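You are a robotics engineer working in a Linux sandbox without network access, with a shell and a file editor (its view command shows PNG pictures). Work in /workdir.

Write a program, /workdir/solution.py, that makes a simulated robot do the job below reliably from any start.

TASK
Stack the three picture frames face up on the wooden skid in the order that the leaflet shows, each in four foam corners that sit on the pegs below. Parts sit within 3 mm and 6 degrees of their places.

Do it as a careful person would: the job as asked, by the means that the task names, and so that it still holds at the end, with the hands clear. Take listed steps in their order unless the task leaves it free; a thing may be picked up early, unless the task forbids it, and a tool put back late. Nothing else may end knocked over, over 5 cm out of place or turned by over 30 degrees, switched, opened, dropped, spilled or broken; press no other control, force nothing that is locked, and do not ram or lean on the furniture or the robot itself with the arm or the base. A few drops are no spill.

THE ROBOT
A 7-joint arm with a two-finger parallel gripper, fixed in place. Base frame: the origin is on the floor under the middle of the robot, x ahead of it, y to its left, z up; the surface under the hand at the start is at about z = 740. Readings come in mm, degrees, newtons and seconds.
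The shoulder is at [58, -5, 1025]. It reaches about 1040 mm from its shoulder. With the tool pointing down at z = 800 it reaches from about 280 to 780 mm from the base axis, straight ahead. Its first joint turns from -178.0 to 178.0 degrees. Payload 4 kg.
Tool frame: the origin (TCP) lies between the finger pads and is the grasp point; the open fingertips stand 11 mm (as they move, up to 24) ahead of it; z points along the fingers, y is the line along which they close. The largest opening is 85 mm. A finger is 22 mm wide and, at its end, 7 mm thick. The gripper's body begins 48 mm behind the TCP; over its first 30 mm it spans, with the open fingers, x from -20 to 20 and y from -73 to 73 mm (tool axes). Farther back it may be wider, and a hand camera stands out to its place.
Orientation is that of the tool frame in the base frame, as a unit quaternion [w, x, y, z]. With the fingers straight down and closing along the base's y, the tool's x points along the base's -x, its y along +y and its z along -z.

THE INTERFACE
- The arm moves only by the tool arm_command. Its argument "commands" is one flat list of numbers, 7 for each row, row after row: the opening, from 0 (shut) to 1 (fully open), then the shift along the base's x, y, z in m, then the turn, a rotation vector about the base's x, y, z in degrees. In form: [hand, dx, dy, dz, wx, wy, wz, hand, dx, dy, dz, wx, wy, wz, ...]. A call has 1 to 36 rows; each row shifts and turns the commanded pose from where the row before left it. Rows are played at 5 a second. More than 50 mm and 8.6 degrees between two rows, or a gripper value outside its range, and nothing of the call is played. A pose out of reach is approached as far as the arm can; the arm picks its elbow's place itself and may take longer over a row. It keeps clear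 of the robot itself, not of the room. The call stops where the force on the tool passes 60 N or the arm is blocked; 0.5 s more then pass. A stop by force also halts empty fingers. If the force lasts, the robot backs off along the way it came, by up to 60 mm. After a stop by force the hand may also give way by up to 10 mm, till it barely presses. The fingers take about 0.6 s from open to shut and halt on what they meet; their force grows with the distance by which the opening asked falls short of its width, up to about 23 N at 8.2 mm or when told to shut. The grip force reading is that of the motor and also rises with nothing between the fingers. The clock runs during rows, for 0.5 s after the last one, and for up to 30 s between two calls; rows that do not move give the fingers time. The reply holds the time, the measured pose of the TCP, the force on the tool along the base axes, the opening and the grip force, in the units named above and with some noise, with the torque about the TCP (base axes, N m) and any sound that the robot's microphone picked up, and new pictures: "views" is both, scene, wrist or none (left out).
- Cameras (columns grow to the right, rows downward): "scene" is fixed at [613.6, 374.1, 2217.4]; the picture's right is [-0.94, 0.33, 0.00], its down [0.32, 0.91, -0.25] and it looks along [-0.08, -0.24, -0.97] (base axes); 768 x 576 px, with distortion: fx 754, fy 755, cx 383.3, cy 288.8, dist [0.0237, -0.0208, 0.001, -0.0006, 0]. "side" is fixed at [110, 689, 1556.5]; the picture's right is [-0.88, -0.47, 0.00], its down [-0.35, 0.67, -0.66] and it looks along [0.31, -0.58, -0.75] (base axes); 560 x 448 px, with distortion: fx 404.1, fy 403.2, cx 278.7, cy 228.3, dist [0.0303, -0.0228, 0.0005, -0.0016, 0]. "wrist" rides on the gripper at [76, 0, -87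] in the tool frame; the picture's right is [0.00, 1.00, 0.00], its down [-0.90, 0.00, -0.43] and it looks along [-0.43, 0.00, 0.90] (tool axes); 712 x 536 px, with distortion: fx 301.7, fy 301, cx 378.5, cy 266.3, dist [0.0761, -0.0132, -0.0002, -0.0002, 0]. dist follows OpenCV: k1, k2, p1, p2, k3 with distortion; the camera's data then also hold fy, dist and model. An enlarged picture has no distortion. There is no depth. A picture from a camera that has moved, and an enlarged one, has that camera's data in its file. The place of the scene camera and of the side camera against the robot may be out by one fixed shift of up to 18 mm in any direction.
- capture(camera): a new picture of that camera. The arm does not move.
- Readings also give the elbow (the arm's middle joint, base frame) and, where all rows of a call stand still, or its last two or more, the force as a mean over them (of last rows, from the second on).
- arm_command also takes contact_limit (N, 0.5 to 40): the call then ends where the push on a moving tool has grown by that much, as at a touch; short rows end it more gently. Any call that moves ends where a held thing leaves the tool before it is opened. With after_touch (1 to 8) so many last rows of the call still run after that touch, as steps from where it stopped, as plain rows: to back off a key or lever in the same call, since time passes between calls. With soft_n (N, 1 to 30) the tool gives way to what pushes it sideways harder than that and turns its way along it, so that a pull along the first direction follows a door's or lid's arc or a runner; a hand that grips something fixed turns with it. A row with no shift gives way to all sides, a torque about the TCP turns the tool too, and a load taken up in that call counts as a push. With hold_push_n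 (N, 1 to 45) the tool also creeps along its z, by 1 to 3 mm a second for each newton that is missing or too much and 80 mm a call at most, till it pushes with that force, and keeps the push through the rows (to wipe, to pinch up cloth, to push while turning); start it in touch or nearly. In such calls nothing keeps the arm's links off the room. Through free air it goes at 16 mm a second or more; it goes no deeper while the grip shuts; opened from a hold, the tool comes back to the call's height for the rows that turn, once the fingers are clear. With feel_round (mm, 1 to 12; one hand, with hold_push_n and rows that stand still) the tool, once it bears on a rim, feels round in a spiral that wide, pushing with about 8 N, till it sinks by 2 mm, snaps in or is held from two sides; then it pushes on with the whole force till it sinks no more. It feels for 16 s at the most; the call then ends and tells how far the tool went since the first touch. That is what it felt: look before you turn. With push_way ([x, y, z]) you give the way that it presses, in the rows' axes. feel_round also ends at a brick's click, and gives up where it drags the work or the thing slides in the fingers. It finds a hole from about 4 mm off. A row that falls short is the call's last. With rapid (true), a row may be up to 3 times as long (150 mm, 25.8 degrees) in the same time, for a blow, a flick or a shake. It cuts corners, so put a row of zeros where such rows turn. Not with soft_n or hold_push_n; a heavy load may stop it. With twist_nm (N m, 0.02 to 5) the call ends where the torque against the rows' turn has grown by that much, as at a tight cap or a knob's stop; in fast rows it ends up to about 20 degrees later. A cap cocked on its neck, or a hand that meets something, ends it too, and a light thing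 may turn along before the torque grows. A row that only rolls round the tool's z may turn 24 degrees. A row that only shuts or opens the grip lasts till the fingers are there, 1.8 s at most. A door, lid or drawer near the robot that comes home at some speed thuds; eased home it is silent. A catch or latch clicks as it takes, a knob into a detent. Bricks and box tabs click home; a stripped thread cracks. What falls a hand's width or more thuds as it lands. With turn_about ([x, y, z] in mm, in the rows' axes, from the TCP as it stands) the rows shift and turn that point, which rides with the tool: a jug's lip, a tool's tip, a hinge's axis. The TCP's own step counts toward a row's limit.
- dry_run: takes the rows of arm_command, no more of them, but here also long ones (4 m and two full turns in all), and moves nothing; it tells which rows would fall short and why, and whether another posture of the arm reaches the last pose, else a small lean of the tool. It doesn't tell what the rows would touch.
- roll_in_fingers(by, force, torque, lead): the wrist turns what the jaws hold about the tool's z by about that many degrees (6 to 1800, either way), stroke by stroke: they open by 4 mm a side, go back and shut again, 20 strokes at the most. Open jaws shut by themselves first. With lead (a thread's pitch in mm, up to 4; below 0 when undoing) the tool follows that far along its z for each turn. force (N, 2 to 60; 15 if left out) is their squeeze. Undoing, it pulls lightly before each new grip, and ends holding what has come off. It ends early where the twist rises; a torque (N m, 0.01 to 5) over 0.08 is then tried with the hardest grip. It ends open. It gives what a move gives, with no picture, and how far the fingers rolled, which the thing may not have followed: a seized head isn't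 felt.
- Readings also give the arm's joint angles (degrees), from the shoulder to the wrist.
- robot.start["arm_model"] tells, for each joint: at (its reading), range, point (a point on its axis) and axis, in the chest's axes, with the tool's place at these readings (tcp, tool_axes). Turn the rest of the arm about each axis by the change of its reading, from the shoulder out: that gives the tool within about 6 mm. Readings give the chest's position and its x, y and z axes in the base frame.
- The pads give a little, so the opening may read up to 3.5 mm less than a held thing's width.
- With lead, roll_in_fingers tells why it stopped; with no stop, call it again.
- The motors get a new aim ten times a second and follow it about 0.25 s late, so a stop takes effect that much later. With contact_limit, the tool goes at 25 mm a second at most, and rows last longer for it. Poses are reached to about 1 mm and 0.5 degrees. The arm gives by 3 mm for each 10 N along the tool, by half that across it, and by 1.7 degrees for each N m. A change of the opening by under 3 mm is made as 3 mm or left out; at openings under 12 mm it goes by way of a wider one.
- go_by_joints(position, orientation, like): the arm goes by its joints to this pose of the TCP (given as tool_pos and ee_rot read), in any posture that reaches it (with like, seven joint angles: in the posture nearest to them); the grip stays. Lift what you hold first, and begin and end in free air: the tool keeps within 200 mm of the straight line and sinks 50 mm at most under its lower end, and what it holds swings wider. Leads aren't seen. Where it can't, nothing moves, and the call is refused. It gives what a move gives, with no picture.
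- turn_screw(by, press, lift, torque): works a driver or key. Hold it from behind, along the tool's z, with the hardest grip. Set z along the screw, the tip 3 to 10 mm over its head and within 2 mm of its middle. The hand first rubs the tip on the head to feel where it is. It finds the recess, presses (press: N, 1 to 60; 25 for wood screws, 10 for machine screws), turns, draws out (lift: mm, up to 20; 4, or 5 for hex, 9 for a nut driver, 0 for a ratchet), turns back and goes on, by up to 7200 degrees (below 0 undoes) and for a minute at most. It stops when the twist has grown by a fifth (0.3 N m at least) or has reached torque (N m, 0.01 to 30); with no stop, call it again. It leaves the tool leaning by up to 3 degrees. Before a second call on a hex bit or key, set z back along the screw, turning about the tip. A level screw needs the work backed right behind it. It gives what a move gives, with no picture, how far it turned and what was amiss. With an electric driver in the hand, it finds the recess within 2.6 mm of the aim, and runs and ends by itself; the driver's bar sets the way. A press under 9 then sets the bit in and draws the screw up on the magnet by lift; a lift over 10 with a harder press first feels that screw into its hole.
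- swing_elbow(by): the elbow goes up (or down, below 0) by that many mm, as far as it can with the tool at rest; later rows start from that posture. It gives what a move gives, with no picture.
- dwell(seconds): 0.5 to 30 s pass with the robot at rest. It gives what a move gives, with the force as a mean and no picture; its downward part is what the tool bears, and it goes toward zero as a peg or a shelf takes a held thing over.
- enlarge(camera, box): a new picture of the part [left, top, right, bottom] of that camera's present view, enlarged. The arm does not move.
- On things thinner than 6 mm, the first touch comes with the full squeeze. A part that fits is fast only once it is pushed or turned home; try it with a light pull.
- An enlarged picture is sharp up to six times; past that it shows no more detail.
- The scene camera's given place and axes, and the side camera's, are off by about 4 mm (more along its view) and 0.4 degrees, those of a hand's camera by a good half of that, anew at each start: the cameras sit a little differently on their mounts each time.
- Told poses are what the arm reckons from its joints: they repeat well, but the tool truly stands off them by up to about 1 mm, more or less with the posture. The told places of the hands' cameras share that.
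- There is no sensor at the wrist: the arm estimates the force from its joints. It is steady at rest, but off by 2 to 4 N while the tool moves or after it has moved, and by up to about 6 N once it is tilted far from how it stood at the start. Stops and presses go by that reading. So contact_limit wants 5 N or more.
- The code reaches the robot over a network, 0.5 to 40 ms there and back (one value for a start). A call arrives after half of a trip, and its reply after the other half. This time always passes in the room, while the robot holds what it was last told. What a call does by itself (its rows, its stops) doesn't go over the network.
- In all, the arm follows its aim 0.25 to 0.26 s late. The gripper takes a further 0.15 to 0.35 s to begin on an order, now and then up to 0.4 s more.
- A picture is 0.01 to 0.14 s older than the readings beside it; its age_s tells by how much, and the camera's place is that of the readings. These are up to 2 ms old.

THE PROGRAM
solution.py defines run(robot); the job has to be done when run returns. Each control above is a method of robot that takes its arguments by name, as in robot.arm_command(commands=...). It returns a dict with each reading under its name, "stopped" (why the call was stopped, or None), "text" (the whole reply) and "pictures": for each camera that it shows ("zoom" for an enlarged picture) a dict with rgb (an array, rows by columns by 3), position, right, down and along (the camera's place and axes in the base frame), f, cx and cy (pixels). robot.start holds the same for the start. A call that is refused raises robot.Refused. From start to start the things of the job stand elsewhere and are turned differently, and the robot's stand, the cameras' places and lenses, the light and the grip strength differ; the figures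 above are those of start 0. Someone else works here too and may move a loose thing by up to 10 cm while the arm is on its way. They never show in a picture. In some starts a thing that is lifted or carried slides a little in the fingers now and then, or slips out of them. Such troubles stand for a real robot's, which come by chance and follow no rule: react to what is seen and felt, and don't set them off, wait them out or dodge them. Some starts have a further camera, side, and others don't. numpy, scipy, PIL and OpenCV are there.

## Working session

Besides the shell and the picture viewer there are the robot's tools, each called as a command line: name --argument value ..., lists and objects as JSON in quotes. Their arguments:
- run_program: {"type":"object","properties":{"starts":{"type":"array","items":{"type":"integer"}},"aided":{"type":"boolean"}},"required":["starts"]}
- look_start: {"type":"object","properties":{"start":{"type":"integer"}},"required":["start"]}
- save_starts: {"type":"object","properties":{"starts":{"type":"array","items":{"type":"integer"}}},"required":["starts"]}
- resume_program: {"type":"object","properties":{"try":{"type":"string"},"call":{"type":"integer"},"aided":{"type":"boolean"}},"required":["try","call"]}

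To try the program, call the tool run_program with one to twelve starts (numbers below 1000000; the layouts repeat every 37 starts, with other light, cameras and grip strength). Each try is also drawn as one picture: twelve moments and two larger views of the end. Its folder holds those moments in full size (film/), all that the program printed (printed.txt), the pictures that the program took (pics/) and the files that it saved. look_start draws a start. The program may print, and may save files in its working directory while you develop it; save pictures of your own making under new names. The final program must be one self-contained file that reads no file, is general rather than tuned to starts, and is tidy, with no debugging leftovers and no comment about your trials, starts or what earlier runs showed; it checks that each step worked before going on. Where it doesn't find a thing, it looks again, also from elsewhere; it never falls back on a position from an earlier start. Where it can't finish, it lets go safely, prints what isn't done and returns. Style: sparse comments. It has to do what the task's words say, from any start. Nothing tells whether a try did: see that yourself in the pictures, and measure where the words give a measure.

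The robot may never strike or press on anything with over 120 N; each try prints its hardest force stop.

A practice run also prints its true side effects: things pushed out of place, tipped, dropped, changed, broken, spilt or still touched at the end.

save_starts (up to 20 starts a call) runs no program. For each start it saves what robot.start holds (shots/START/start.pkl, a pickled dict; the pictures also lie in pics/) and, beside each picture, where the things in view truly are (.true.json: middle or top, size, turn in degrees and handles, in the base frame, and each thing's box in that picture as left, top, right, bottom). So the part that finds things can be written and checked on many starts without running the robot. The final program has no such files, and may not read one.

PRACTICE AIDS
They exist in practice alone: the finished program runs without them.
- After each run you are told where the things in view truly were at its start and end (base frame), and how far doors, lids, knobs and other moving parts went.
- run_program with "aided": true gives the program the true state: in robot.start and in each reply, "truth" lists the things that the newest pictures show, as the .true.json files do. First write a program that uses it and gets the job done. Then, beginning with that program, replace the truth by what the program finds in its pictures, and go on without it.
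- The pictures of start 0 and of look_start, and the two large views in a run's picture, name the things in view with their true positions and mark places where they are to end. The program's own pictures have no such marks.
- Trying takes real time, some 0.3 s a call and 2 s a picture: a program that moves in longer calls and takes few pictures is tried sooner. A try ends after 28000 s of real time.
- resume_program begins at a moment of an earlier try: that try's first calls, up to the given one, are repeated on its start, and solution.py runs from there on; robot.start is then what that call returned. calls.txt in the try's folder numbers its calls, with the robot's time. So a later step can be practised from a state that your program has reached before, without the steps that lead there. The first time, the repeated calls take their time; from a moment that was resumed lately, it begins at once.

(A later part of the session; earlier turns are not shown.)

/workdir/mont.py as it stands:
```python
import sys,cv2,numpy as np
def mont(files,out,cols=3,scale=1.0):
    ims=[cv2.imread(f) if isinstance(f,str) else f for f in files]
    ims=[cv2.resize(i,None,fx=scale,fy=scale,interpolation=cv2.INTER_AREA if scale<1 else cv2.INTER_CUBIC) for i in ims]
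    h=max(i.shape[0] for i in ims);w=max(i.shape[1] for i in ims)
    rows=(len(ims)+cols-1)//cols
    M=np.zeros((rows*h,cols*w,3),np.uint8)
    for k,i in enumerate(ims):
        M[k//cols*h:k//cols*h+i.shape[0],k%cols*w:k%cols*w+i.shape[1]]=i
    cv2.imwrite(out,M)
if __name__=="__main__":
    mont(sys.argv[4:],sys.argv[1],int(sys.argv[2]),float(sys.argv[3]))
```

```bash
cd /workdir && cat src/d_find.py src/e_reach.py src/f_arm.py
```

```text
# ---------------------------------------------------------------- finding things

def level_grid(centre, cells, cell):
    steps = np.arange(-cells, cells + 1) * cell
    x, y = np.meshgrid(steps + centre[0], steps + centre[1], indexing="ij")
    return np.stack([x, y, 0 * x], axis=-1)


class EdgePlan:
    """A picture's edges, laid onto level planes round a centre, by height and direction."""

    BINS = 12

    def __init__(self, view, centre, cells, cell):
        self.view, self.cell = view, cell
        self.grid = level_grid(centre, cells, cell)
        self.tones = cv2.GaussianBlur(view.tones, (0, 0), max(0.5, 0.35 * cell / view.pixel_size(centre)))
        self.fields, self.responses = {}, {}

    def field(self, height):
        if height not in self.fields:
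            plan = self.view.sample(self.tones, self.grid + UP * height)
            slope = cv2.Sobel(plan, -1, 0, 1, scale=0.25) + 1j * cv2.Sobel(plan, -1, 1, 0, scale=0.25)
            doubled = (slope * slope).sum(axis=2)
            self.fields[height] = doubled / (np.abs(doubled) + 0.05 ** 2)
        return self.fields[height]

    def response(self, height, direction):
        if (height, direction) not in self.responses:
            aligned = -(self.field(height) * np.exp(-2j * np.pi * direction / self.BINS)).real
            self.responses[height, direction] = (aligned * np.abs(aligned)).astype(np.float32)
        return self.responses[height, direction]


def collides(shape, T, others):
    """Whether a good share of a part would lie inside one of the others."""
    return any(norm(apply(T, shape.middle) - apply(place, other.middle)) < shape.radius + other.radius
               and np.mean(other.distance(apply(inverse(place) @ T, CORES[shape])) < 0) > 0.2
               for other, place in others)


def search(view, shape, guesses, span, cell, count, is_possible=lambda T: True):
    """The best poses among the guesses, each shifted over the table by up to span, with their scores."""
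    middles = np.array([apply(T, shape.middle) for T in guesses])
    centre = middles.mean(axis=0)
    inner, margin = int(span / cell), int((1.2 * shape.radius + np.abs(middles - centre)[:, :2].max()) / cell) + 2
    plan = EdgePlan(view, centre, inner + margin, cell)
    size = 2 * inner + 1
    some = np.arange(0, len(shape.points), 1 if len(guesses) < 100 else len(shape.points) // 170)
    found = []
    for T in guesses:
        keep = some[~shape.hides(shape.points[some], apply(inverse(T), view.eye))]
        points, tangents = apply(T, shape.points[keep]), shape.tangents[keep] @ T[:3, :3].T
        rays = (points - view.eye) / (points - view.eye)[:, 2:]
        heights = np.round(points[:, 2] / cell / 1.5) * cell * 1.5
        points += rays * (heights - points[:, 2])[:, None]
        tangents -= rays * tangents[:, 2:]
        directions = np.round(np.arctan2(tangents[:, 1], tangents[:, 0]) / np.pi * plan.BINS) % plan.BINS
        places = (np.round((points - centre)[:, :2] / cell).astype(int) + margin).clip(0, 2 * margin)
        score = np.zeros((size, size), np.float32)
        for (i, j), height, direction, weight in zip(places, heights, directions, shape.weights[keep]):
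            score += plan.response(height, direction)[i:i + size, j:j + size] * float(weight)
        score /= shape.weights[keep].sum()
        peaks = np.argwhere(score >= cv2.dilate(score, np.ones((9, 9))))
        for i, j in peaks[np.argsort(-score[tuple(peaks.T)])[:count]]:
            found.append((score[i, j], shifted(T, [(i - inner) * cell, (j - inner) * cell, 0])))
    found.sort(key=lambda item: -item[0])
    best = []
    for score, T in found:
        steps = (difference(T, other) for _, other in best)
        if all(norm(step[:3]) > 4 * cell or norm(step[3:]) > 20 for step in steps) and is_possible(T):
            best.append((score, T))
        if len(best) == count:
            break
    return best or found[:1]


def turned(T, angles, about=(0, 0, 0)):
    """T turned about the vertical through one of its points, once for each angle."""
    pivot = apply(T, about)
    return [pose(rot("z", angle), pivot) @ shifted(T, -pivot) for angle in angles]


def chroma(rgb):
    logs = np.log(np.asarray(rgb, np.float32) + 8)
    return logs[..., 0] - logs[..., 1], logs[..., 2] - logs[..., 1]


def pale_spots(view, centre, span, height):
    """Places of pale patches as wide as a corner, those that stand out most first."""
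    cell = 4.0
    grid = level_grid(centre, int(span / cell), cell) + UP * height
    pale = np.log(view.rgb.min(axis=2).astype(np.float32) + 20)
    plan = view.sample(pale, grid)
    contrast = cv2.GaussianBlur(plan, (0, 0), 13 / cell) - cv2.GaussianBlur(plan, (0, 0), 26 / cell)
    spots = grid[(contrast >= cv2.dilate(contrast, np.ones((9, 9)))) & (contrast > 0.06)]
    inner = level_grid((0, 0), 3, cell).reshape(-1, 3)
    outer = np.array([rot("z", angle) @ (45, 0, 0) for angle in range(0, 360, 10)])

    def relief(spot):
        rim = spot + outer[view.sees(spot + outer)]
        if len(rim) < len(outer) / 3:
            return 0
        return np.percentile(view.sample(pale, spot + inner), 70) - np.percentile(view.sample(pale, rim), 60)

    return sorted((spot for spot in spots[view.sees(spots)] if relief(spot) > 0.14), key=relief, reverse=True)


def nearest_rest(shape, T):
    """How far a part leans from lying on a side, and the turns that would bring it upright from that side."""
    return min((np.degrees(np.arccos(np.clip(-T[2, :3] @ unit(np.array(down, float)), -1, 1))), turns)
               for down, turns in RESTS[shape])


def merit(fit):
    """Ranks fits; those that lie on a side are likelier than those that lean."""
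    by_chance = 0.4 if fit.shape is CORNER else 0.2
    return fit.share * (fit.support - by_chance + 0.08 * (nearest_rest(fit.shape, fit.T)[0] < 4))


def jolted(view, shape, T):
    """Poses a little way off, from which a fit that has caught the wrong edges may do better."""
    centred = T @ pose(p=shape.middle)
    x, y, sight = T[:3, 0], T[:3, 1], unit(view.eye - centred[:3, 3])
    steps = block_diag([4 * x, 4 * y, 10 * sight], [9 * x, 9 * y])
    return [nudged(centred, step) @ pose(p=-shape.middle) for step in (*steps, *-steps)]


def is_convincing(fit, least):
    """Less support will do for a frame in full view, which has many edges."""
    return fit.support > (0.38 if fit.shape is FRAME and fit.share > 0.55 else least)


def fits_near(view, shape, guesses, span, cell, others, count=3):
    """Poses near the guesses that suit the picture, the best first."""
    def is_possible(T):
        return (shape is FRAME or foam_share(view, apply(T, CORES[shape])) > 0.6) and not collides(shape, T, others)

    reaches, slack = (2.5 * cell, 1.5 * cell, 1.5), (15, 15, 15, 12, 12, 12)
    fits = [refine(view, shape, T, reaches, slack, others)
            for _, T in search(view, shape, guesses, span, cell, count, is_possible)]
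    for _ in range(2):
        best = max(fits, key=merit)
        fits += [refine(view, shape, T, reaches, slack, others) for T in jolted(view, shape, best.T)]
        if best.support > 0.7:
            break
    return sorted([fit for fit in fits if is_possible(fit.T)] or fits, key=merit, reverse=True)


def resting(shape, down, place):
    """The shape's pose with its middle over a place and its side that faces down on that level."""
    R = Rotation.align_vectors([-UP], [unit(np.array(down, float))])[0].as_matrix()
    return pose(R, [*(place - R @ shape.middle)[:2], place[2] - (shape.vertices @ R[2]).min()])


def directions(count, widest):
    """Evenly spread directions up to an angle from straight down."""
    k = np.arange(count) + 0.5
    z, angle = (1 - np.cos(np.radians(widest))) * k / count - 1, k * np.pi * (3 - np.sqrt(5))
    return np.c_[np.sqrt(1 - z * z) * np.cos(angle), np.sqrt(1 - z * z) * np.sin(angle), z]


def tumbled_fits(view, shape, places, span, others):
    """Like fits_near, for a part that lies on any of its sides or leans on something."""
    cell, step, slants = (2.0, 12, directions(110, 180)) if shape is CORNER else (3.0, 4, directions(30, 60))
    fits = []
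    for downs, angles in (([down for down, _ in RESTS[shape]], range(0, 360, 4)), (slants, range(0, 360, step))):
        guesses = [T for place, down in itertools.product(places, downs)
                   for T in turned(resting(shape, down, place), angles, shape.middle)]
        fits += fits_near(view, shape, guesses, span, cell, others, 8)
    return sorted(fits, key=merit, reverse=True)


def is_foam(pixels):
    red, blue = chroma(pixels)
    return (np.abs(red) < 0.14) & (np.abs(blue) < 0.2) & (pixels.min(axis=-1) > 70)


def foam_share(view, points):
    return is_foam(view.sample(view.rgb, points)).mean()


def foam_patches(view, skid, parts):
    """Points in line with foam on or round the skid that none of the parts explains, the widest patch first."""
    mask = np.zeros((view.height, view.width), np.uint8)
    hulls = [(apply(T, hull), shape is not CORNER) for shape, T in parts for hull in shape.hulls]
    hulls.append((apply(skid, box((-140, 140), (-120, 120), [0])), True))
    for hull, is_dark in sorted(hulls, key=lambda item: item[0][:, 2].max()):
        cv2.fillConvexPoly(mask, cv2.convexHull(view.project(hull).astype(np.int32)), int(is_dark))
    pale = view.rgb.min(axis=2)
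    mask &= is_foam(view.rgb) & (pale > 0.8 * np.percentile(pale, 99))
    grid = level_grid(skid[:, 3], 100, 2.0) + UP * (skid[2, 3] + CORNER_HEIGHT)
    plan = view.sample(mask.astype(np.float32), grid) * view.contains(view.project(grid))
    cover = cv2.GaussianBlur(cv2.morphologyEx(plan, cv2.MORPH_OPEN, np.ones((3, 3))), (0, 0), 6)
    peaks = (cover >= cv2.dilate(cover, np.ones((35, 35)))) & (cover > 0.35)
    return grid[peaks][np.argsort(-cover[peaks])]


def colour_name(red, blue):
    return "red" if red > 0.35 else "gold" if blue < -0.18 else "black"


def name_by_colour(view, shape, T, others):
    points = apply(T, CORES[shape])
    points = points[view.sees(points, others)]
    if len(points) < len(CORES[shape]) / 5:
        return None
    if shape is CORNER:
        return "corner" if foam_share(view, points) > 0.45 else None
    red, blue = chroma(view.sample(view.rgb, points))
    return colour_name(np.median(red), np.percentile(blue, 25))


def step_patch(T, right, up):
    """Points on the leaflet that cover the frame which a step adds."""
    return apply(T, on_sheet(*np.mgrid[right - 36:right + 36:0.7, up - 12:up + 12:0.7])).reshape(-1, 3)


def ink_colour(view, points):
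    if view.sees(points).mean() < 0.95:
        return None
    pixels = view.sample(view.rgb, points).astype(float)
    pixels = pixels[np.argsort(pixels.min(axis=1))]
    ink, paper = pixels[:len(pixels) // 10].mean(axis=0), pixels[-len(pixels) // 4:].mean(axis=0)
    return colour_name(*chroma(220 * ink / paper)) if ink.min() < 0.75 * paper.min() else None


def levelled(skid):
    return pose(rot("z", heading(skid[:, 0])), [*skid[:2, 3], TABLE + SKID_HEIGHT])


def fit_mount(views, tools, mount, skid):
    """The camera's pose on the hand, and the skid's, from views of the skid from several sides."""
    told, level = mount, levelled(skid)
    stiffness = np.diag(1 / np.square([30, 30, 0.3, 0.05, 0.05, 10, 3, 3, 3, 0.3, 0.3, 0.3]))
    cameras = [inverse(tool @ mount) @ view.camera for tool, view in zip(tools, views)]
    for reach in (10, 6, 3, 1.5):
        matches = [EdgeMatch(view, SKID, skid, reach) for view in views]
        for spread in NARROWING * reach:
            normal, pull = stiffness.copy(), stiffness @ np.r_[difference(skid, level), difference(mount, told)]
            for match, tool in zip(matches, tools):
                points, planes, misses, trust = match.pair(skid, spread)
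                J = np.c_[pose_slopes(points, planes, skid),
                          -pose_slopes(points, planes, tool @ mount) @ np.kron(np.eye(2), tool[:3, :3])]
                weighted = J.T * trust * match.weights / (2 * max(spread, 0.8)) ** 2
                normal, pull = normal + weighted @ J, pull - weighted @ misses
            step = np.linalg.solve(normal, pull)
            skid, mount = nudged(skid, step[:6]), nudged(mount, step[6:])
            for view, tool, camera in zip(views, tools, cameras):
                view.camera = tool @ mount @ camera
    return mount, skid, min(match.support(skid) for match in matches)


# ---------------------------------------------------------------- reach and clearance

SHOULDER = np.array([60.0, 0.0, 1025.0])
UPPER_ARM, FOREARM, HAND_LENGTH = 420.8, 314.5, 309.5
JOINT_LOW = np.array([-150, -120, -1, 14, -125, 10, -160])
JOINT_HIGH = np.array([150, 120, 1, 143, 125, 110, 160])
WIDE_OPEN = 85.0


def joints_for(T):
    """Joint angles with the elbow straight up, or None where the pose is out of easy reach."""
    wrist = T[:3, 3] - HAND_LENGTH * T[:3, 2] - SHOULDER
    cosine = (wrist @ wrist - UPPER_ARM ** 2 - FOREARM ** 2) / (2 * UPPER_ARM * FOREARM)
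    if abs(cosine) > 1:
        return None
    elbow = np.degrees(np.arccos(cosine))
    bend = heading([UPPER_ARM + FOREARM * cosine, FOREARM * np.sqrt(1 - cosine ** 2)])
    base, shoulder = heading(wrist), heading([wrist[2], norm(wrist[:2])]) - bend
    M = (rot("z", base) @ rot("y", shoulder + elbow)).T @ T[:3, :3] @ rot("z", 180)
    joints = np.array([base, shoulder, 0, elbow, -heading(M[:, 2]), tilt_of(M), -heading([-M[2, 0], M[2, 1]])])
    return joints if np.all((joints > JOINT_LOW) & (joints < JOINT_HIGH)) else None


def strain(T):
    """A cost that grows as a pose nears the joints' limits."""
    joints = joints_for(T)
    if joints is None:
        return np.inf
    room = np.minimum(joints - JOINT_LOW, JOINT_HIGH - joints)[3:]
    return float(np.square((1 - room / [12, 40, 15, 50]).clip(min=0)).sum())


def forearm_points(T):
    base, shoulder = joints_for(T)[:2]
    elbow = SHOULDER + rot("z", base) @ rot("y", shoulder) @ UP * UPPER_ARM
    return np.linspace(elbow, T[:3, 3] - HAND_LENGTH * T[:3, 2], 10)


def clearance(points, obstacles, horizon=70.0):
    """The least distance of the points from the obstacles, up to the horizon."""
    least = horizon
    for shape, T in obstacles:
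        near = points[norm(points - apply(T, shape.middle)) < shape.radius + horizon]
        near = near[near[:, 2] < apply(T, shape.vertices)[:, 2].max() + horizon]
        if len(near):
            least = min(least, shape.distance(apply(inverse(T), near)).min() - shape.berth)
    return least


def to_polar(T):
    """Azimuth, radius, height, roll and lean of a tool pose, about the arm's first axis."""
    offset = T[:3, 3] - SHOULDER
    R = rot("z", -heading(offset)) @ T[:3, :3]
    lean = unit(np.cross(-UP, R[:, 2])) * lean_of(T)
    return np.r_[heading(offset), norm(offset[:2]), T[2, 3], heading(from_rotvec(-lean) @ R[:, 0]), lean[:2]]


def from_polar(polar):
    azimuth, radius, height, roll, *lean = polar
    R = from_rotvec([*lean, 0]) @ rot("z", roll) @ rot("x", 180)
    return pose(rot("z", azimuth), SHOULDER * [1, 1, 0]) @ pose(R, [radius, 0, height])


def polar_path(stops):
    path = []
    for a, b in zip(stops, stops[1:]):
        sweep = np.radians(b[0] - a[0]) * max(a[1], b[1])
        turn = abs(b[0] - a[0] + b[3] - a[3]) + norm(b[4:] - a[4:])
        count = int(np.ceil(max(norm([sweep, *(b - a)[1:3]]) / 30, turn / 7, abs(b[3] - a[3]) / 8)))
        path += [from_polar(polar) for polar in np.linspace(a, b, count + 1)[1:]]
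    return path


def raised(polar, level):
    """The pose lifted to a level, and drawn in as far as that takes."""
    high = polar.copy()
    high[2] = max(polar[2], level)
    while high[2] > polar[2] and high[1] > 550 and strain(from_polar(high)) > 2:
        high[1] -= 15
    return high


def routes(start, goal):
    """Paths that rise, swing round the arm's base and come down; the low ones first."""
    a, b = to_polar(start), to_polar(goal)
    for level in np.arange(min(a[2], b[2]), 1200, 30.0):
        high_a, high_b = raised(a, level), raised(b, level)
        yield polar_path([a, high_a, high_b, b])
        for radius in (480, 380):
            near_a, near_b = high_a.copy(), high_b.copy()
            near_a[1], near_b[1] = min(a[1], radius + 4 * norm(a[4:])), min(b[1], radius + 4 * norm(b[4:]))
            yield polar_path([a, high_a, near_a, near_b, high_b, b])
        middle = (high_a + high_b) / 2
        middle[1], middle[4:] = 500, 0
        yield polar_path([a, high_a, middle, high_b, b])


def backed(T, by):
    return T @ pose(p=(0, 0, -by))


def way_out(tool):
    """Poses from a grasp to free air: back along the fingers, then up."""
    return [tool, backed(tool, 30), shifted(backed(tool, 30), 40 * UP)]


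Grasp = collections.namedtuple("Grasp", "tool width opening grip soft cost")


def grasps_at(point, closing, width, gaps, cost, soft=False):
    """Tool poses in a part's frame that close on a point, from every side. Foam gets a light grip."""
    closing = np.array(closing, float)
    for side, angle, gap in itertools.product((1, -1), range(-180, 180, 5), gaps):
        y, z = side * closing, from_rotvec(closing * angle) @ -UP
        tool = backed(pose(np.c_[np.cross(y, z), y, z], point), finger_reach(width) - 11)
        yield Grasp(tool, width, width + gap, width - (3 if soft else 8), closing * soft, cost + (gaps[0] - gap) / 6)


def corner_grasps():
    grasps = []
    for order in ([0, 1, 2], [1, 0, 2]):
        for point, closing, width, cost in (((-14, 0, 18), (0, 1, 0), CORNER_WIDTH, 0),
                                            ((-6, 0, 18), (0, 1, 0), CORNER_WIDTH, 1),
                                            ((0, 0, 9), (0, 1, 0), CORNER_WIDTH, 3),
                                            ((-14, 0, 5), (0, 1, 0), CORNER_WIDTH, 4),
                                            ((-14, 0, 26), (0, 1, 0), CORNER_WIDTH, 5),
                                            ((13, 0, 7), (0, 1, 0), CORNER_WIDTH, 7),
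                                            ((-16.6, 9, 28), (1, 0, 0), 15.0, 6),
                                            ((-16.6, 12, 32), (1, 0, 0), 15.0, 9)):
            grasps += grasps_at(np.array(point)[order], np.array(closing)[order], width, (16, 8), cost, soft=True)
    return grasps


def frame_grasps():
    grasps = []
    for side, height in itertools.product((1, -1), (14.5, 18.5)):
        for along in (0, -22, 22, -42, 42):
            grasps += grasps_at((along, side * 49, height), (0, 1, 0), BAR_WIDTH, (20, 10),
                                abs(along) / 10 + (height - 14.5) / 2)
        grasps += grasps_at((side * 69, 0, height), (1, 0, 0), BAR_WIDTH, (20, 10), 3 + (height - 14.5) / 2)
    return grasps


GRASPS = {CORNER: corner_grasps(), FRAME: frame_grasps()}


# ---------------------------------------------------------------- the robot

class Trouble(Exception):
    """A step did not work."""


class NoWay(Trouble):
    """The hand cannot get to a pose."""


class DeadEnd(Trouble):
    """A thing that is needed is not to be had; trying again seldom helps."""


class Arm:
    """The robot's controls, in poses and views."""

    def __init__(self, robot):
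        self.robot = robot
        self.note(robot.start)
        self.asked = WIDE_OPEN
        self.lens = robot.start["pictures"].get("wrist") or robot.capture(camera="wrist")["pictures"]["wrist"]
        self.told_mount = inverse(self.tool) @ told_camera(self.lens)
        self.mount = self.told_mount

    def note(self, reply):
        self.tool = pose(Rotation.from_quat(np.roll(reply["ee_rot"], -1)).as_matrix(), reply["tool_pos"])
        self.opening, self.grip_force = reply["opening"], reply["grip_force"]
        self.joints = np.array(reply["joint angles"])
        return reply["stopped"]

    def call(self, control, **arguments):
        try:
            return getattr(self.robot, control)(**arguments)
        except self.robot.Refused as refusal:
            raise Trouble(f"{control} was refused ({refusal})") from refusal

    def play(self, steps, **options):
        rows = [[self.asked / WIDE_OPEN, *step[:3] / 1000, *step[3:]] for step in steps]
        for first in range(0, len(rows), 36):
            commands = [float(value) for row in rows[first:first + 36] for value in row]
            if stopped := self.note(self.call("arm_command", commands=commands, **options)):
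                return stopped
        return None

    def follow(self, path, pace=35.0, **options):
        """Moves through the poses; returns why it was stopped, if it was."""
        steps = []
        for a, b in zip([self.tool, *path], path):
            step = difference(a, b)
            count = int(max(norm(step[:3]) / pace, norm(step[3:]) / 8)) + 1
            steps += [step / count] * count
        return self.play(steps + [np.zeros(6)], **options)

    def settle(self, goal, within=0.55):
        """Works off what a move has left over."""
        for _ in range(2):
            step = difference(self.tool, goal)
            if norm(step[:2]) < within and abs(step[2]) < 1.5 and norm(step[3:]) < 0.6:
                return
            self.follow([goal])

    def set_opening(self, opening):
        if opening != self.asked:
            self.asked = opening
            self.play([np.zeros(6)] * 4)

    def is_gripping(self):
        return self.opening > self.asked + 1.3 or self.grip_force > 2.5

    def go_by_joints(self, goal):
        """Goes to the goal with the elbow up, where the arm can."""
        joints = joints_for(goal)
        orientation = np.roll(Rotation.from_matrix(goal[:3, :3]).as_quat(), 1)
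        if joints is not None:
            with contextlib.suppress(Trouble):
                self.note(self.call("go_by_joints", position=goal[:3, 3].tolist(), orientation=orientation.tolist(),
                                    like=joints.tolist()))

    def is_at(self, goal):
        step = difference(self.tool, goal)
        return norm(step[:3]) < 5 and norm(step[3:]) < 3

    def view_of(self, picture):
        camera = self.tool @ self.mount @ inverse(self.tool @ self.told_mount) @ told_camera(picture)
        return View(picture, camera, [(hand_shape(round(self.opening)), self.tool)])

    def look(self):
        return self.view_of(self.call("capture", camera="wrist")["pictures"]["wrist"])

    def zoom(self, points):
        """An enlarged view round the points."""
        wide = View(self.lens, self.tool @ self.mount)
        pixels, size = wide.project(points), np.array([wide.width, wide.height])
        low, high = pixels.min(axis=0).clip(0, size), pixels.max(axis=0).clip(0, size)
        half = size / 2 * np.clip(((high - low + 24) / size).max(), 0.2, 1)
        middle = ((low + high) / 2).clip(half, size - half)
        bounds = [int(value) for value in (*(middle - half), *(middle + half))]
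        return self.view_of(self.call("enlarge", camera="wrist", box=bounds)["pictures"]["zoom"])

    def viewpoint(self, target, eye, side):
        """The tool pose that shows the target clear of the fingers, with the camera on the given side."""
        sight = unit(target - eye)
        across = unit(np.cross(sight, rot("z", side)[:, 0]))
        R = np.c_[np.cross(across, sight), across, sight] @ rot("y", 10)
        return pose(R, eye - R @ self.mount[:3, 3])
```

```bash
cd /workdir && cat hooks.py steps.sh lg.sh; ls runs | tail -12; head -c 5000 runs/025_start30/printed.txt
```

```text
# ================================================================ DEV HOOKS
import time, pickle, traceback, sys, os, re
np.set_printoptions(suppress=True, precision=1, linewidth=200)
_log = None
_S = {"n": 0, "arm": None, "calls": 0, "t0": time.time(), "clock": 0, "aided": False, "count": collections.Counter()}
def L(*a):
    global _log
    if _log is None: _log = open("log.txt", "w")
    print(f"[{_S['calls']:3d} {_S['clock']:6.1f} {time.process_time():5.0f}]", *a, file=_log, flush=True)
def ps(T): return f"{T[:3,3]} yaw {heading(T[:,0]):.1f} tilt {tilt_of(T):.1f}"
class _Robot:
    def __init__(s, r): s.r = r; s.start = r.start; s.Refused = r.Refused
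    def __getattr__(s, name):
        f = getattr(s.r, name)
        def call(**k):
            try: out = f(**k)
            except s.r.Refused as e:
                L("REFUSED", name, e); raise
            _S["calls"] += 1; _S["clock"] = out.get("clock", _S["clock"]); _S["truth"] = out.get("truth")
            if name not in ("capture", "enlarge"):
                extra = [l for l in out["text"].split("\n") if l and not any(l.startswith(x) for x in ("clock", "tool_pos", "ee_rot", "contact_f", "wrist_t", "opening", "grip_f", "joint a", "elbow", "chest", "mean f", "truth"))]
                L("  .", name[:5], len(k.get("commands", [])) // 7, np.array(out["tool_pos"]), "F", out["contact_force"], "op", out["opening"], out["grip_force"], np.array(out["joint angles"]).round().astype(int), " | ".join(extra)[:170])
            return out
        return call
_view_of = Arm.view_of
def view_of(s, picture):
    v = _view_of(s, picture); _S["n"] += 1; v.n = _S["n"]
    pic = {k: x for k, x in picture.items() if k != "rgb"}
    pic["png"] = cv2.imencode(".jpg", v.rgb, [cv2.IMWRITE_JPEG_QUALITY, 97, cv2.IMWRITE_JPEG_SAMPLING_FACTOR, cv2.IMWRITE_JPEG_SAMPLING_FACTOR_444])[1]
    j = _S.get("job")
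    st = dict(loose=[(t.name, t.T) for t in j.loose], placed=[(t.name, t.T) for t in j.placed], stack=j.stack and j.stack.T, leaflet=j.leaflet and j.leaflet.T, held=j.held and j.held.name, in_hand=j.in_hand, width=j.grasp and j.grasp.width, ground=j.ground)
    pickle.dump(dict(pic=pic, camera=v.camera, tool=s.tool, opening=s.opening, mount=s.mount, state=st, call=_S["calls"], truth=_S.get("truth")), open(f"v{v.n:03d}.pkl", "wb"))
    return v
Arm.view_of = view_of
_refine = refine
def refine(view, shape, T, *a, **k):
    F = _refine(view, shape, T, *a, **k)
    who = sys._getframe(1).f_code.co_name
    if who not in ("<listcomp>", "<genexpr>", "fits_near"):
        L("   fit", who, "v", view.n, f"sup {F.support:.2f} share {F.share:.2f}", ps(F.T), "d", difference(T, F.T))
    return F
_fits_near = fits_near
def fits_near(view, shape, guesses, *a, **k):
    Fs = _fits_near(view, shape, guesses, *a, **k); F = Fs[0]
    L("   best", sys._getframe(1).f_code.co_name, "v", view.n, "C" if shape is CORNER else "F", f"sup {F.support:.2f} share {F.share:.2f}", ps(F.T))
    return Fs
_fit_mount = fit_mount
def fit_mount(views, tools, mount, skid):
    r = _fit_mount(views, tools, mount, skid); L("   mount", np.round(difference(mount, r[0]), 2).tolist(), ps(r[1]), round(r[2], 2)); return r
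def _show(x):
    if isinstance(x, Thing): return f"<{x.name}{'?'*x.doubt} {ps(x.T)}>"
    if isinstance(x, Plan): return f"<plan w{x.grasp.width} o{x.grasp.opening} c{x.grasp.cost:.1f} lean {lean_of(x.tool):.0f} roll {to_polar(x.tool)[3]:.0f} slot {None if x.slot is None else x.slot[:3,3]}>"
    if isinstance(x, np.ndarray): return ps(x) if x.shape == (4, 4) else str(x)
    if isinstance(x, (list, tuple)): return "[" + ", ".join(_show(y) for y in x[:3]) + "]"
    if isinstance(x, Grasp): return f"w{x.width} o{x.opening} c{x.cost:.1f}"
    if isinstance(x, Shape): return 'C' if x is CORNER else 'F'
    if isinstance(x, View): return f"v{x.n}"
    return str(x)
def _wrap(cls, name):
    f = getattr(cls, name)
    def g(s, *a, **k):
        L(">", name, *[_show(x) for x in a]); _S["count"][name] += 1
        if _S["aided"] and "inject" in globals(): inject(s, name, _S["count"][name], *a)
        before = list(s.loose); doubt = name == 'locate' and a[0].doubt
        try: r = f(s, *a, **k)
        except Trouble as e:
            L("! TROUBLE in", name, e); raise
        if r is not None: L("<", name, _show(r))
        if name == "locate" and (a[0].doubt or doubt): L("  now", _show(a[0]))
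        if name == "scan":
            if s.missing() or before != s.loose: L("  missing", dict(s.missing()), "GONE" if any(t not in s.loose for t in before) else "", *[_show(t) for t in before if t not in s.loose], "NEW" if any(t not in before for t in s.loose) else "", *[_show(t) for t in s.loose if t not in before])
        return r
    setattr(cls, name, g)
for _n in "survey scan calibrate read_leaflet choose take put set_down line_up press_home let_go find_stack locate add_to_stack take_stock check_stack look_around loosen stand_down".split():
    if hasattr(Job, _n): _wrap(Job, _n)
_init = Job.__init__
def init(s, *a):
    _init(s, *a); _S["job"] = s
Job.__init__ = init
_print = print
def print(*a, **k):
    if "file" not in k: L("PRINT", *a)
    _print(*a, **k)
_run = run
def run(robot):
    _S["aided"] = "truth" in robot.start; L(os.getcwd(), "aided", _S["aided"])
    _S["key"] = np.round(robot.start["tool_pos"], 1).tolist(); L("key", _S["key"])
    try: _run(_Robot(robot))
    except Exception:
        print(traceback.format_exc()[-1500:])
    print("calls", _S["calls"], "clock", _S["clock"], "cpu", round(time.process_time()), "real", round(time.time() - _S["t0"]))
#!/bin/bash
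grep -E "TROUBLE|PRINT|> take |> set_down|> survey|> read_leaflet|> calibrate|> add_to|> look_around|REFUSED" runs/$1/log.txt | sed -E 's/^\[ *([0-9]+) +([0-9.]+) +([0-9]+)\]/\1 \2 \3/; s/ +/ /g; s/> add_to_stack <([a-z]+).*/ADD \1/; s/> take <([a-z]+) (\[[^]]*\]) yaw (\S+) tilt (\S+)> \[(\[[^]]*\]) yaw \S+ tilt (\S+), (\S+), (\S+)\].* tilt (\S+)/take \1 \2 t\4 at\5 w\7 o\8 T\9/' | cut -c1-130
#!/bin/bash
# lg.sh RUN FROMCALL TOCALL : compact log
awk -v a=$2 -v b=$3 '{c=substr($0,2,3)+0; if(c>=a&&c<=b) print}' /workdir/runs/$1/log.txt | sed -E 's/joints allow a turn[^|]*(\| )?//; s/^\[ *([0-9]+) +([0-9.]+) +[0-9]+\]/\1 \2/; s/ +/ /g; s/stopped in row ([0-9]+): the force on the tool changed.*/TOUCH r\1/; s/arm_c/a/' | cut -c1-200
023_start33
023_start34
023_start35
023_start36
024_start52
024_start68
025_start105
025_start30
025_start31
025_start33
025_start36
025_start68
Setback: the corner slipped out of the fingers.
Setback: the red frame slipped out of the fingers.
Done: the three frames are stacked.
calls 519 clock 1138.4 cpu 443 real 1901
```

```bash
cd /workdir && for r in 025_start30 025_start31; do echo == $r; awk '/> read_leaflet/{exit} {print}' runs/$r/log.txt | grep -E "> scan|missing|\. arm_c" | sed -E 's/ +/ /g; s/F \[.*//; s/yaw ([-0-9.]+) tilt ([0-9.]+)/y\1/g' | cut -c1-190; done
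```

```text
== 025_start30
[ 1 1.2 1] . arm_c 3 [ 504.4 -201.9 1070.1] 
[ 3 15.1 1] . arm_c 2 [ 475. -249.5 1052. ] 
[ 3 15.1 1] > scan
[ 8 15.1 8] missing {'skid': 1, 'black': 1, 'red': 1, 'gold': 1, 'corner': 8} NEW <corner [ 716.8 -208.7 742.6] y-82.2> <corner [ 602. -179.1 742.8] y-42.4> <corner [ 497.5 -182.2 743.5] y-1
[ 9 23.5 8] . arm_c 8 [ 337.8 -397. 1051.7] 
[ 9 23.5 8] > scan
[ 10 23.5 12] missing {'skid': 1, 'black': 1, 'red': 1, 'gold': 1, 'corner': 8} 
[ 11 31.1 12] . arm_c 15 [ 541.3 -58.1 1051.6] 
[ 11 31.1 12] > scan
[ 19 31.1 22] missing {'skid': 1, 'black': 1, 'red': 1, 'gold': 1, 'corner': 3} NEW <corner [835.9 -59.8 741.3] y-121.6> <corner [682. -13.5 747.6] y-52.1> <corner [601.9 8.4 749.1] y-91.2> 
[ 20 43.3 22] . arm_c 8 [ 523.6 141.4 1052.8] 
[ 20 43.3 22] > scan
[ 25 43.3 28] missing {'black': 1, 'red': 1, 'gold': 1} NEW <corner [710. 183.6 743.1] y80.6> <corner [414.8 194.7 743.1] y-158.3> <corner [411.8 286.4 743.2] y-58.9>
[ 26 51.8 28] . arm_c 8 [ 426.4 318.5 1052.2] 
[ 27 53.7 28] > scan
[ 31 53.7 33] missing {'red': 1} NEW <gold [455.9 557.7 746.1] y0.3> <black [639.8 488. 746. ] y168.2> <corner? [796.1 241.8 738.9] y-16.6>
[ 32 60.4 33] . arm_c 8 [ 265.1 439.3 1052.2] 
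[ 32 60.4 33] > scan
[ 35 60.4 38] missing {'red': 1} 
[ 36 72.6 38] . arm_c 33 [ 351.3 537.7 1052.3] 
[ 36 72.6 38] > scan
[ 38 72.6 51] missing {'red': 1} 
[ 39 88.5 51] . arm_c 10 [ 545.3 371.8 1052.4] 
[ 39 88.5 51] > scan
[ 42 88.5 77] missing {'black': 1, 'red': 1} GONE <black [639.8 488. 746. ] y168.2> NEW <black? [554.2 186. 831.8] y-169.1>
[ 43 117.3 77] . arm_c 10 [ 654.3 143. 1051.5] 
[ 44 118.2 77] . arm_c 2 [ 653.5 143.1 1087.4] 
[ 46 122.1 77] . arm_c 3 [ 653.7 142.9 1051.9] 
[ 46 122.1 77] > scan
[ 49 122.1 105] missing {'red': 1} GONE <corner? [796.1 241.8 738.9] y-16.6> <black? [554.2 186. 831.8] y-169.1> NEW <black [644.1 484.7 747.7] y168.1>
[ 50 152.7 106] . arm_c 10 [ 661.3 -111.3 1052.5] 
[ 50 152.7 106] > scan
[ 53 152.7 128] missing {'red': 1} 
[ 54 177.5 128] . arm_c 10 [ 564.1 -345.9 1052.8] 
[ 54 177.5 128] > scan
[ 56 177.5 143] missing {'red': 1} 
[ 57 200.5 143] . arm_c 36 [ 308.9 559.3 1052.6] 
[ 58 202.6 143] . arm_c 8 [ 107.4 609.6 1052.7] 
[ 58 202.6 143] > scan
[ 60 202.6 157] missing {'red': 1} 
[ 61 222.4 157] . arm_c 28 [ 124.7 369.4 1046.7] 
[ 62 223.5 157] . arm_c 3 [ 124.8 370.1 1112.1] 
[ 64 228.7 157] . arm_c 4 [ 124.6 369.2 1048. ] 
[ 65 229.8 157] . arm_c 3 [ 124.6 369.1 1094.6] 
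[ 67 234.2 157] . arm_c 3 [ 124.5 368.7 1049.3] 
[ 68 235.3 157] . arm_c 3 [ 124.2 368.6 1095.5] 
[ 70 240.1 157] . arm_c 6 [ 133.1 397.9 1054.6] 
[ 71 241.2 157] . arm_c 3 [ 132.5 397.3 1105. ] 
[ 73 245.6 157] . arm_c 3 [ 133.5 397.3 1054. ] 
[ 73 245.6 157] > scan
[ 78 245.6 180] missing {'black': 1, 'red': 1} GONE <black [644.1 484.7 747.7] y168.1> NEW <black? [ 59.2 532.1 878.6] y25.7>
[ 79 271.1 180] . arm_c 10 [ 269. 310.5 1048.7] 
[ 79 271.1 180] > scan
[ 85 271.1 208] missing {'red': 1} GONE <black? [ 59.2 532.1 878.6] y25.7> NEW <black [630.7 482.2 753.9] y169.5>
[ 86 301.2 208] . arm_c 7 [ 377.9 198.5 1048.3] 
[ 86 301.2 208] > scan
[ 91 301.2 229] missing {'red': 1} 
[ 92 324.4 229] . arm_c 7 [ 431.3 52.3 1048.6] 
[ 93 326.7 229] > scan
[ 96 326.7 249] missing {'red': 1} 
[ 97 348.1 249] . arm_c 7 [ 420.4 -102.9 1048.7] 
[ 97 348.1 249] > scan
[100 348.1 261] missing {'red': 1} NEW <corner? [244.6 -88.7 742.7] y3.8>
[101 361.8 261] . arm_c 7 [ 346.6 -240.9 1048.7] 
[102 362.9 261] . arm_c 3 [ 346.4 -240.8 1088.2] 
[104 367.1 261] . arm_c 3 [ 347. -240. 1047.9] 
[104 367.1 261] > scan
[106 367.1 271] missing {'red': 1} GONE <corner? [244.6 -88.7 742.7] y3.8> 
[107 379.6 271] . arm_c 7 [ 224.2 -336.4 1048.8] 
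[107 379.6 271] > scan
[109 379.6 283] missing {'red': 1} 
[110 394.0 283] . arm_c 13 [ 496.7 -485.7 1019.1] 
[110 394.0 283] > scan
[112 394.0 294] missing {'red': 1} 
[113 408.2 294] . arm_c 11 [ 655.3 -265.6 1018.3] 
[113 408.2 294] > scan
[116 408.2 305] missing {'red': 1} 
[117 421.9 305] . arm_c 11 [ 712.2 -1.6 1019.8] 
[117 421.9 305] > scan
[121 421.9 331] missing {'red': 1} 
[122 450.1 331] . arm_c 11 [ 657.1 264.5 1018.9] 
[122 450.1 331] > scan
[124 450.1 335] missing {} GONE <black [630.7 482.2 753.9] y169.5> NEW <red [694.9 644.6 747.2] y178.2> <black [645.5 488.8 746.6] y167.4>
== 025_start31
[ 1 1.0 1] . arm_c 2 [ 297.4 334.5 1090.9] 
[ 3 3.8 1] . arm_c 3 [ 423.8 316.7 1051.9] 
[ 3 3.8 1] > scan
[ 13 3.8 11] missing {'black': 1, 'red': 1, 'gold': 1, 'corner': 4} NEW <corner [613.3 191.3 746.3] y-43.1> <corner [543.2 113. 746.2] y-7.5> <corner [670.4 247.7 745.3] y-46.0> <corner [535
[ 14 15.9 11] . arm_c 8 [ 521.7 141.3 1052.9] 
[ 14 15.9 11] > scan
[ 19 15.9 17] missing {'black': 1, 'red': 1, 'gold': 1, 'corner': 2} NEW <corner? [722.4 58.8 738.4] y-52.5> <corner [810.7 131.3 739.4] y-85.0> <corner [772.2 311.1 748.4] y114.8>
[ 20 24.1 17] . arm_c 8 [ 539.6 -59.1 1052.2] 
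[ 20 24.1 17] > scan
[ 22 24.1 29] missing {'black': 1, 'red': 1, 'gold': 1, 'corner': 1} 
[ 23 38.3 29] . arm_c 8 [ 473.6 -248.8 1052.1] 
[ 24 40.3 29] > scan
[ 25 40.3 31] missing {'black': 1, 'red': 1, 'gold': 1, 'corner': 1} 
[ 26 48.4 31] . arm_c 28 [ 263.5 438. 1052.3] 
[ 26 48.4 31] > scan
[ 28 48.4 35] missing {'gold': 1, 'corner': 1} NEW <black [217.4 468.5 745.2] y50.4> <red [318.7 744.8 744.4] y50.1>
[ 29 54.5 35] . arm_c 8 [ 67.8 482. 1052.1] 
[ 29 54.5 35] > scan
[ 30 54.5 37] missing {'corner': 1} NEW <gold [107.5 655.3 743.7] y56.4>
[ 31 64.5 37] . arm_c 33 [ 108.1 611.7 1051.6] 
[ 31 64.5 37] > scan
[ 34 64.5 64] missing {'corner': 1} 
[ 35 94.1 64] . arm_c 10 [ 353.3 538.5 1053.4] 
[ 35 94.1 64] > scan
[ 40 94.1 103] missing {'corner': 1} NEW <corner? [477.7 670.9 793.4] y19.0> <corner? [711.7 624.5 774.2] y166.0>
[ 41 135.4 103] . arm_c 10 [ 546. 372.4 1053.9] 
[ 41 135.4 103] > scan
[ 46 135.4 151] missing {'corner': 1} GONE <corner? [477.7 670.9 793.4] y19.0> NEW <corner? [769.1 496.7 782.7] y45.9> <corner? [676.3 550.5 807. ] y137.2> <corner? [494.5 659.6 782.9] y-43.
[ 47 186.1 151] . arm_c 10 [ 656.6 143.2 1053.3] 
[ 48 188.0 151] > scan
[ 51 188.0 156] missing {} NEW <corner [964.5 302.2 740.8] y149.3> <corner? [771. 496. 745.4] y-117.3>
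```

```bash
cd /workdir && cat dev.py | head -60; awk '/> read_leaflet/{exit} {print}' runs/025_start30/log.txt | sed -n '/^\[ 27 /,/^\[ 49 /p' | sed -E 's/ +/ /g' | cut -c1-170 | head -60
```

```text
import pickle,glob,sys,json,time
for f in sorted(glob.glob('/workdir/src/*.py')): exec(compile(open(f).read(),f,'exec'))
from mont import mont
np.set_printoptions(suppress=True,precision=2,linewidth=200)
def truth(s):
    T={}
    for f in glob.glob(f'/workdir/shots/{s}/pics/*.true.json'):
        for t in json.load(open(f))['things']: T[(t['name'],tuple(t['centre']))]=t
    return list(T.values())
def load(f,op=85):
    p=pickle.load(open(f,'rb')); return View(p,told_camera(p),[(hand_shape(op),pose(p['R'],p['tool_pos']))])
def shape_of(n): return CORNER if n=='corner' else FRAME
def lv(run,n):
    d=pickle.load(open(f'/workdir/runs/{run}/v{n:03d}.pkl','rb')); p=d['pic']; p['rgb']=cv2.imdecode(p['png'],1)
    v=View(p,d['camera'],[(hand_shape(round(d['opening'])),d['tool'])]); v.d=d; v.tool=d['tool']; v.st=d['state']; v.n=n; return v
def bench(v):
    class A: pass
    a=A(); a.tool=v.tool; a.opening=v.d['opening']; a.mount=v.d['mount']; a.look=lambda: v; a.zoom=lambda p: v
    a.viewpoint=lambda *x: Arm.viewpoint(a,*x)
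    b=Job(a); st=v.st
    b.loose=[Thing(shape_of(n),T,n) for n,T in st['loose']]
    if st['stack'] is not None: b.stack=Thing(SKID,st['stack'],'skid')
    if st['leaflet'] is not None: b.leaflet=Thing(LEAFLET,st['leaflet'],'leaflet')
    if st['placed']: b.set_placed([Thing(shape_of(n),T,n) for n,T in st['placed']])
    if st['held']: b.held=Thing(shape_of(st['held']),None,st['held']); b.in_hand=st['in_hand']; b.grasp=Grasp(inverse(b.in_hand),st['width'],st["width"]+16,st["width"]-3,np.round(inverse(b.in_hand)[:3,1])*(st['held']=='corner'),0)
    return b
def dots(im,view,P,col,sc=1,r=1.5):
    for (u,v) in view.project(P): cv2.circle(im,(int(((u+.5)*sc-.5)*16),int(((v+.5)*sc-.5)*16)),int(r*16),col,-1,cv2.LINE_AA,4)
def draw(view,shape,T,others=(),sc=1,im=None,r=1.2):
    if im is None: im=cv2.resize(view.rgb[:,:,::-1],None,fx=sc,fy=sc,interpolation=cv2.INTER_CUBIC)
    m=EdgeMatch(view,shape,T,1.5,others); P,_,_,tr=m.pair(T,.5)
    dots(im,view,P[tr>.3],(255,0,0),sc,r); dots(im,view,P[tr<=.3],(0,0,255),sc,r)
    return im
def show(run,ns,out='/workdir/v/a.png',cols=3,scale=.8,over=True):
    ims=[]
    for n in ns:
        v=lv(run,n); b=bench(v); im=v.rgb[:,:,::-1].copy()
        if over:
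            for t in [*b.loose,b.stack]:
                if t: draw(v,t.shape,t.T,b.screens(t),im=im)
            if b.held: draw(v,b.held.shape,v.tool@b.in_hand,im=im)
        cv2.putText(im,f'{n} call {v.d["call"]}',(5,20),0,.7,(255,0,255),2); ims.append(im)
    mont(ims,out,cols,scale)
if __name__=='__main__':
    a=sys.argv[1:]; over='-r' not in a; a=[x for x in a if x!='-r']
    show(a[0],[int(x) for x in a[1:]],over=over,cols=3 if len(a)-1 not in (2,4) else 2)
[ 27 53.7 28] . go_by 0 [ 426.1 318.4 1052.3] F [-1.1, -1.6, 0.4] op 85.1 0.0 [ 35 26 0 73 -10 84 104] 
[ 27 53.7 28] > scan
[ 28 53.7 30] fit wide_search v 20 sup 0.71 share 0.87 [455.9 557.7 746.1] yaw 0.3 tilt 0.6 d [ 1.3 -0.6 0.1 0.5 -0.3 0.3]
[ 28 53.7 30] fit wide_search v 20 sup 0.71 share 0.87 [455.9 557.7 746.1] yaw -179.7 tilt 0.6 d [ 1.3 2.4 0.1 0.5 -0.3 3.3]
[ 28 53.7 30] fit wide_search v 20 sup 0.67 share 0.90 [639.8 488. 746. ] yaw 168.2 tilt 0.4 d [-0.8 -1.3 -0. 0.3 0.2 0.2]
[ 29 53.7 30] best find_corner v 21 C sup 0.43 share 0.65 [646.7 619.7 743.1] yaw -2.2 tilt 0.4
[ 30 53.7 31] best find_corner v 22 C sup 0.16 share 0.57 [417.6 535.4 745.6] yaw -62.3 tilt 3.9
[ 31 53.7 32] best find_corner v 23 C sup 0.66 share 0.51 [796.1 241.8 738.9] yaw -16.6 tilt 6.5
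[ 31 53.7 33] missing {'red': 1} NEW <gold [455.9 557.7 746.1] yaw 0.3 tilt 0.6> <black [639.8 488. 746. ] yaw 168.2 tilt 0.4> <corner? [796.1 241.8 738.9] yaw -16.6 tilt
[ 32 60.4 33] . arm_c 8 [ 265.1 439.3 1052.2] F [-0.8, -1.2, -0.8] op 85.1 0.1 [ 52 26 -10 72 -5 83 101] joints allow a turn about the tool's z of: [320.0, -80.0]
[ 32 60.4 33] > scan
[ 33 60.4 35] fit wide_search v 24 sup 0.66 share 0.66 [454.4 554.5 746.1] yaw 0.4 tilt 0.3 d [ 0. -1.3 0.1 -0.1 0.3 0.4]
[ 34 60.4 36] best find_corner v 25 C sup 0.46 share 0.59 [416.8 539.2 765.7] yaw -0.1 tilt 9.5
[ 35 60.4 37] best find_corner v 26 C sup 0.11 share 0.68 [434.2 458.4 741.9] yaw -17.9 tilt 5.8
[ 35 60.4 38] missing {'red': 1} 
[ 36 72.6 38] . arm_c 33 [ 351.3 537.7 1052.3] F [-0.9, -0.8, 0.7] op 85.1 0.0 [ 81 43 38 48 -15 90 -88] joints allow a turn about the tool's z of: [100.0, -280.0]
[ 36 72.6 38] > scan
[ 37 72.6 39] fit wide_search v 27 sup 0.67 share 0.87 [460. 555.4 743. ] yaw 0.5 tilt 0.5 d [ 1.7 -0.4 -3. 0.5 -0.1 0.5]
[ 37 72.6 40] fit wide_search v 27 sup 0.68 share 0.87 [460. 555.4 743. ] yaw -179.5 tilt 0.5 d [ 1.7 2.6 -3. 0.5 -0.1 3.5]
[ 38 72.6 41] best tumbled_fits v 28 F sup 0.00 share 0.00 [277.8 -19.5 743. ] yaw 56.0 tilt 0.0
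[ 38 72.6 51] best tumbled_fits v 28 F sup 0.00 share 0.00 [164.1 -37.6 821.2] yaw -142.6 tilt 53.7
[ 38 72.6 51] missing {'red': 1} 
[ 39 88.5 51] . arm_c 10 [ 545.3 371.8 1052.4] F [-0.4, -0.1, 0.7] op 85.1 0.2 [ 59 44 43 48 -19 90 -86] joints allow a turn about the tool's z of: [100.0, -280.0]
[ 39 88.5 51] > scan
[ 40 88.5 54] fit wide_search v 29 sup 0.69 share 0.90 [460. 554.7 746.3] yaw 0.4 tilt 0.3 d [-1.2 2.3 0.3 0. -0.3 0.4]
[ 40 88.5 54] fit wide_search v 29 sup 0.75 share 0.88 [643.8 485.4 746.1] yaw 168.2 tilt 0.3 d [-0.4 -1. 0.1 -0.2 0.3 0.2]
[ 40 88.5 54] fit wide_search v 29 sup 0.69 share 0.90 [460. 554.7 746.3] yaw -179.6 tilt 0.3 d [-1.2 2.3 0.3 0. -0.3 3.4]
[ 41 88.5 58] best tumbled_fits v 30 F sup 0.18 share 0.82 [543.7 224.7 772.1] yaw -89.2 tilt 3.4
[ 41 88.5 68] best tumbled_fits v 30 F sup 0.73 share 0.25 [554.5 181.7 829.4] yaw -162.6 tilt 64.5
[ 42 88.5 69] best tumbled_fits v 31 F sup 0.00 share 0.00 [ 182.8 -157.6 743. ] yaw 28.0 tilt 0.0
[ 42 88.5 77] best tumbled_fits v 31 F sup 0.00 share 0.00 [ 180.9 -160.5 771.3] yaw -148.8 tilt 22.3
[ 42 88.5 77] missing {'black': 1, 'red': 1} GONE <black [639.8 488. 746. ] yaw 168.2 tilt 0.4> NEW <black? [554.2 186. 831.8] yaw -169.1 tilt 67.8>
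[ 43 117.3 77] . arm_c 10 [ 654.3 143. 1051.5] F [-0.9, -0.4, -0.1] op 85.1 0.1 [ 36 45 47 48 -22 91 -85] joints allow a turn about the tool's z of: [100.0, -280.0]
[ 44 118.2 77] . arm_c 2 [ 653.5 143.1 1087.4] F [-1.0, -0.7, 0.1] op 85.1 0.0 [ 34 45 47 40 -22 97 -86] joints allow a turn about the tool's z of: [100.0, -280.0]
[ 45 121.0 77] . go_by 0 [ 654. 143. 1088.1] F [-0.6, -1.7, -0.4] op 85.1 0.1 [ 20 42 2 38 10 96 -99] 
[ 46 122.1 77] . arm_c 3 [ 653.7 142.9 1051.9] F [-0.9, -0.4, 0.2] op 85.1 0.0 [ 20 40 2 48 10 88 -100] joints allow a turn about the tool's z of: [80.0, -290.0]
[ 46 122.1 77] > scan
[ 47 122.1 80] fit wide_search v 32 sup 0.72 share 0.50 [644.1 484.7 747.7] yaw 168.1 tilt 0.2 d [ 0.6 -2.3 1.7 0.2 0.1 0.1]
[ 48 122.1 83] best tumbled_fits v 33 F sup 0.17 share 0.86 [590.7 272.5 774.8] yaw -89.8 tilt 0.7
[ 48 122.1 94] best tumbled_fits v 33 F sup 0.35 share 0.39 [610.5 331.7 840.4] yaw 156.3 tilt 48.8
[ 49 122.1 95] best tumbled_fits v 34 F sup 0.20 share 0.02 [ 393.2 -218.7 732.8] yaw 113.1 tilt 3.8
```

look_start --start 30

```text
clock: 0.0
tool_pos: [504.7, -201.5, 1006.8]
ee_rot: [0.001, 0.0, 1.0, 0.001]
contact_force: [0.0, 0.0, 0.0]
wrist_torque: [0.0, 0.0, 0.0]
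opening: 85.1
grip_force: 0.1
joint angles: [0.1, 29.3, 40.4, 80.7, -19.1, 76.9, -139.0]
elbow: [270.0, -5.9, 1389.9]
chest position: [0.0, 0.2, 1024.9]
chest axes: [[1.0, 0.0004, 0.0], [-0.0004, 1.0, 0.0], [0.0, 0.0, 1.0]]
pictures: runs/026_start30/pics/000_scene.png, runs/026_start30/pics/000_wrist.png, runs/026_start30/pics/000_side.png
```

```bash
cd /workdir && python3 dev.py 025_start30 20 24 27 29 32 30 -r
```

```text
(no output)
```

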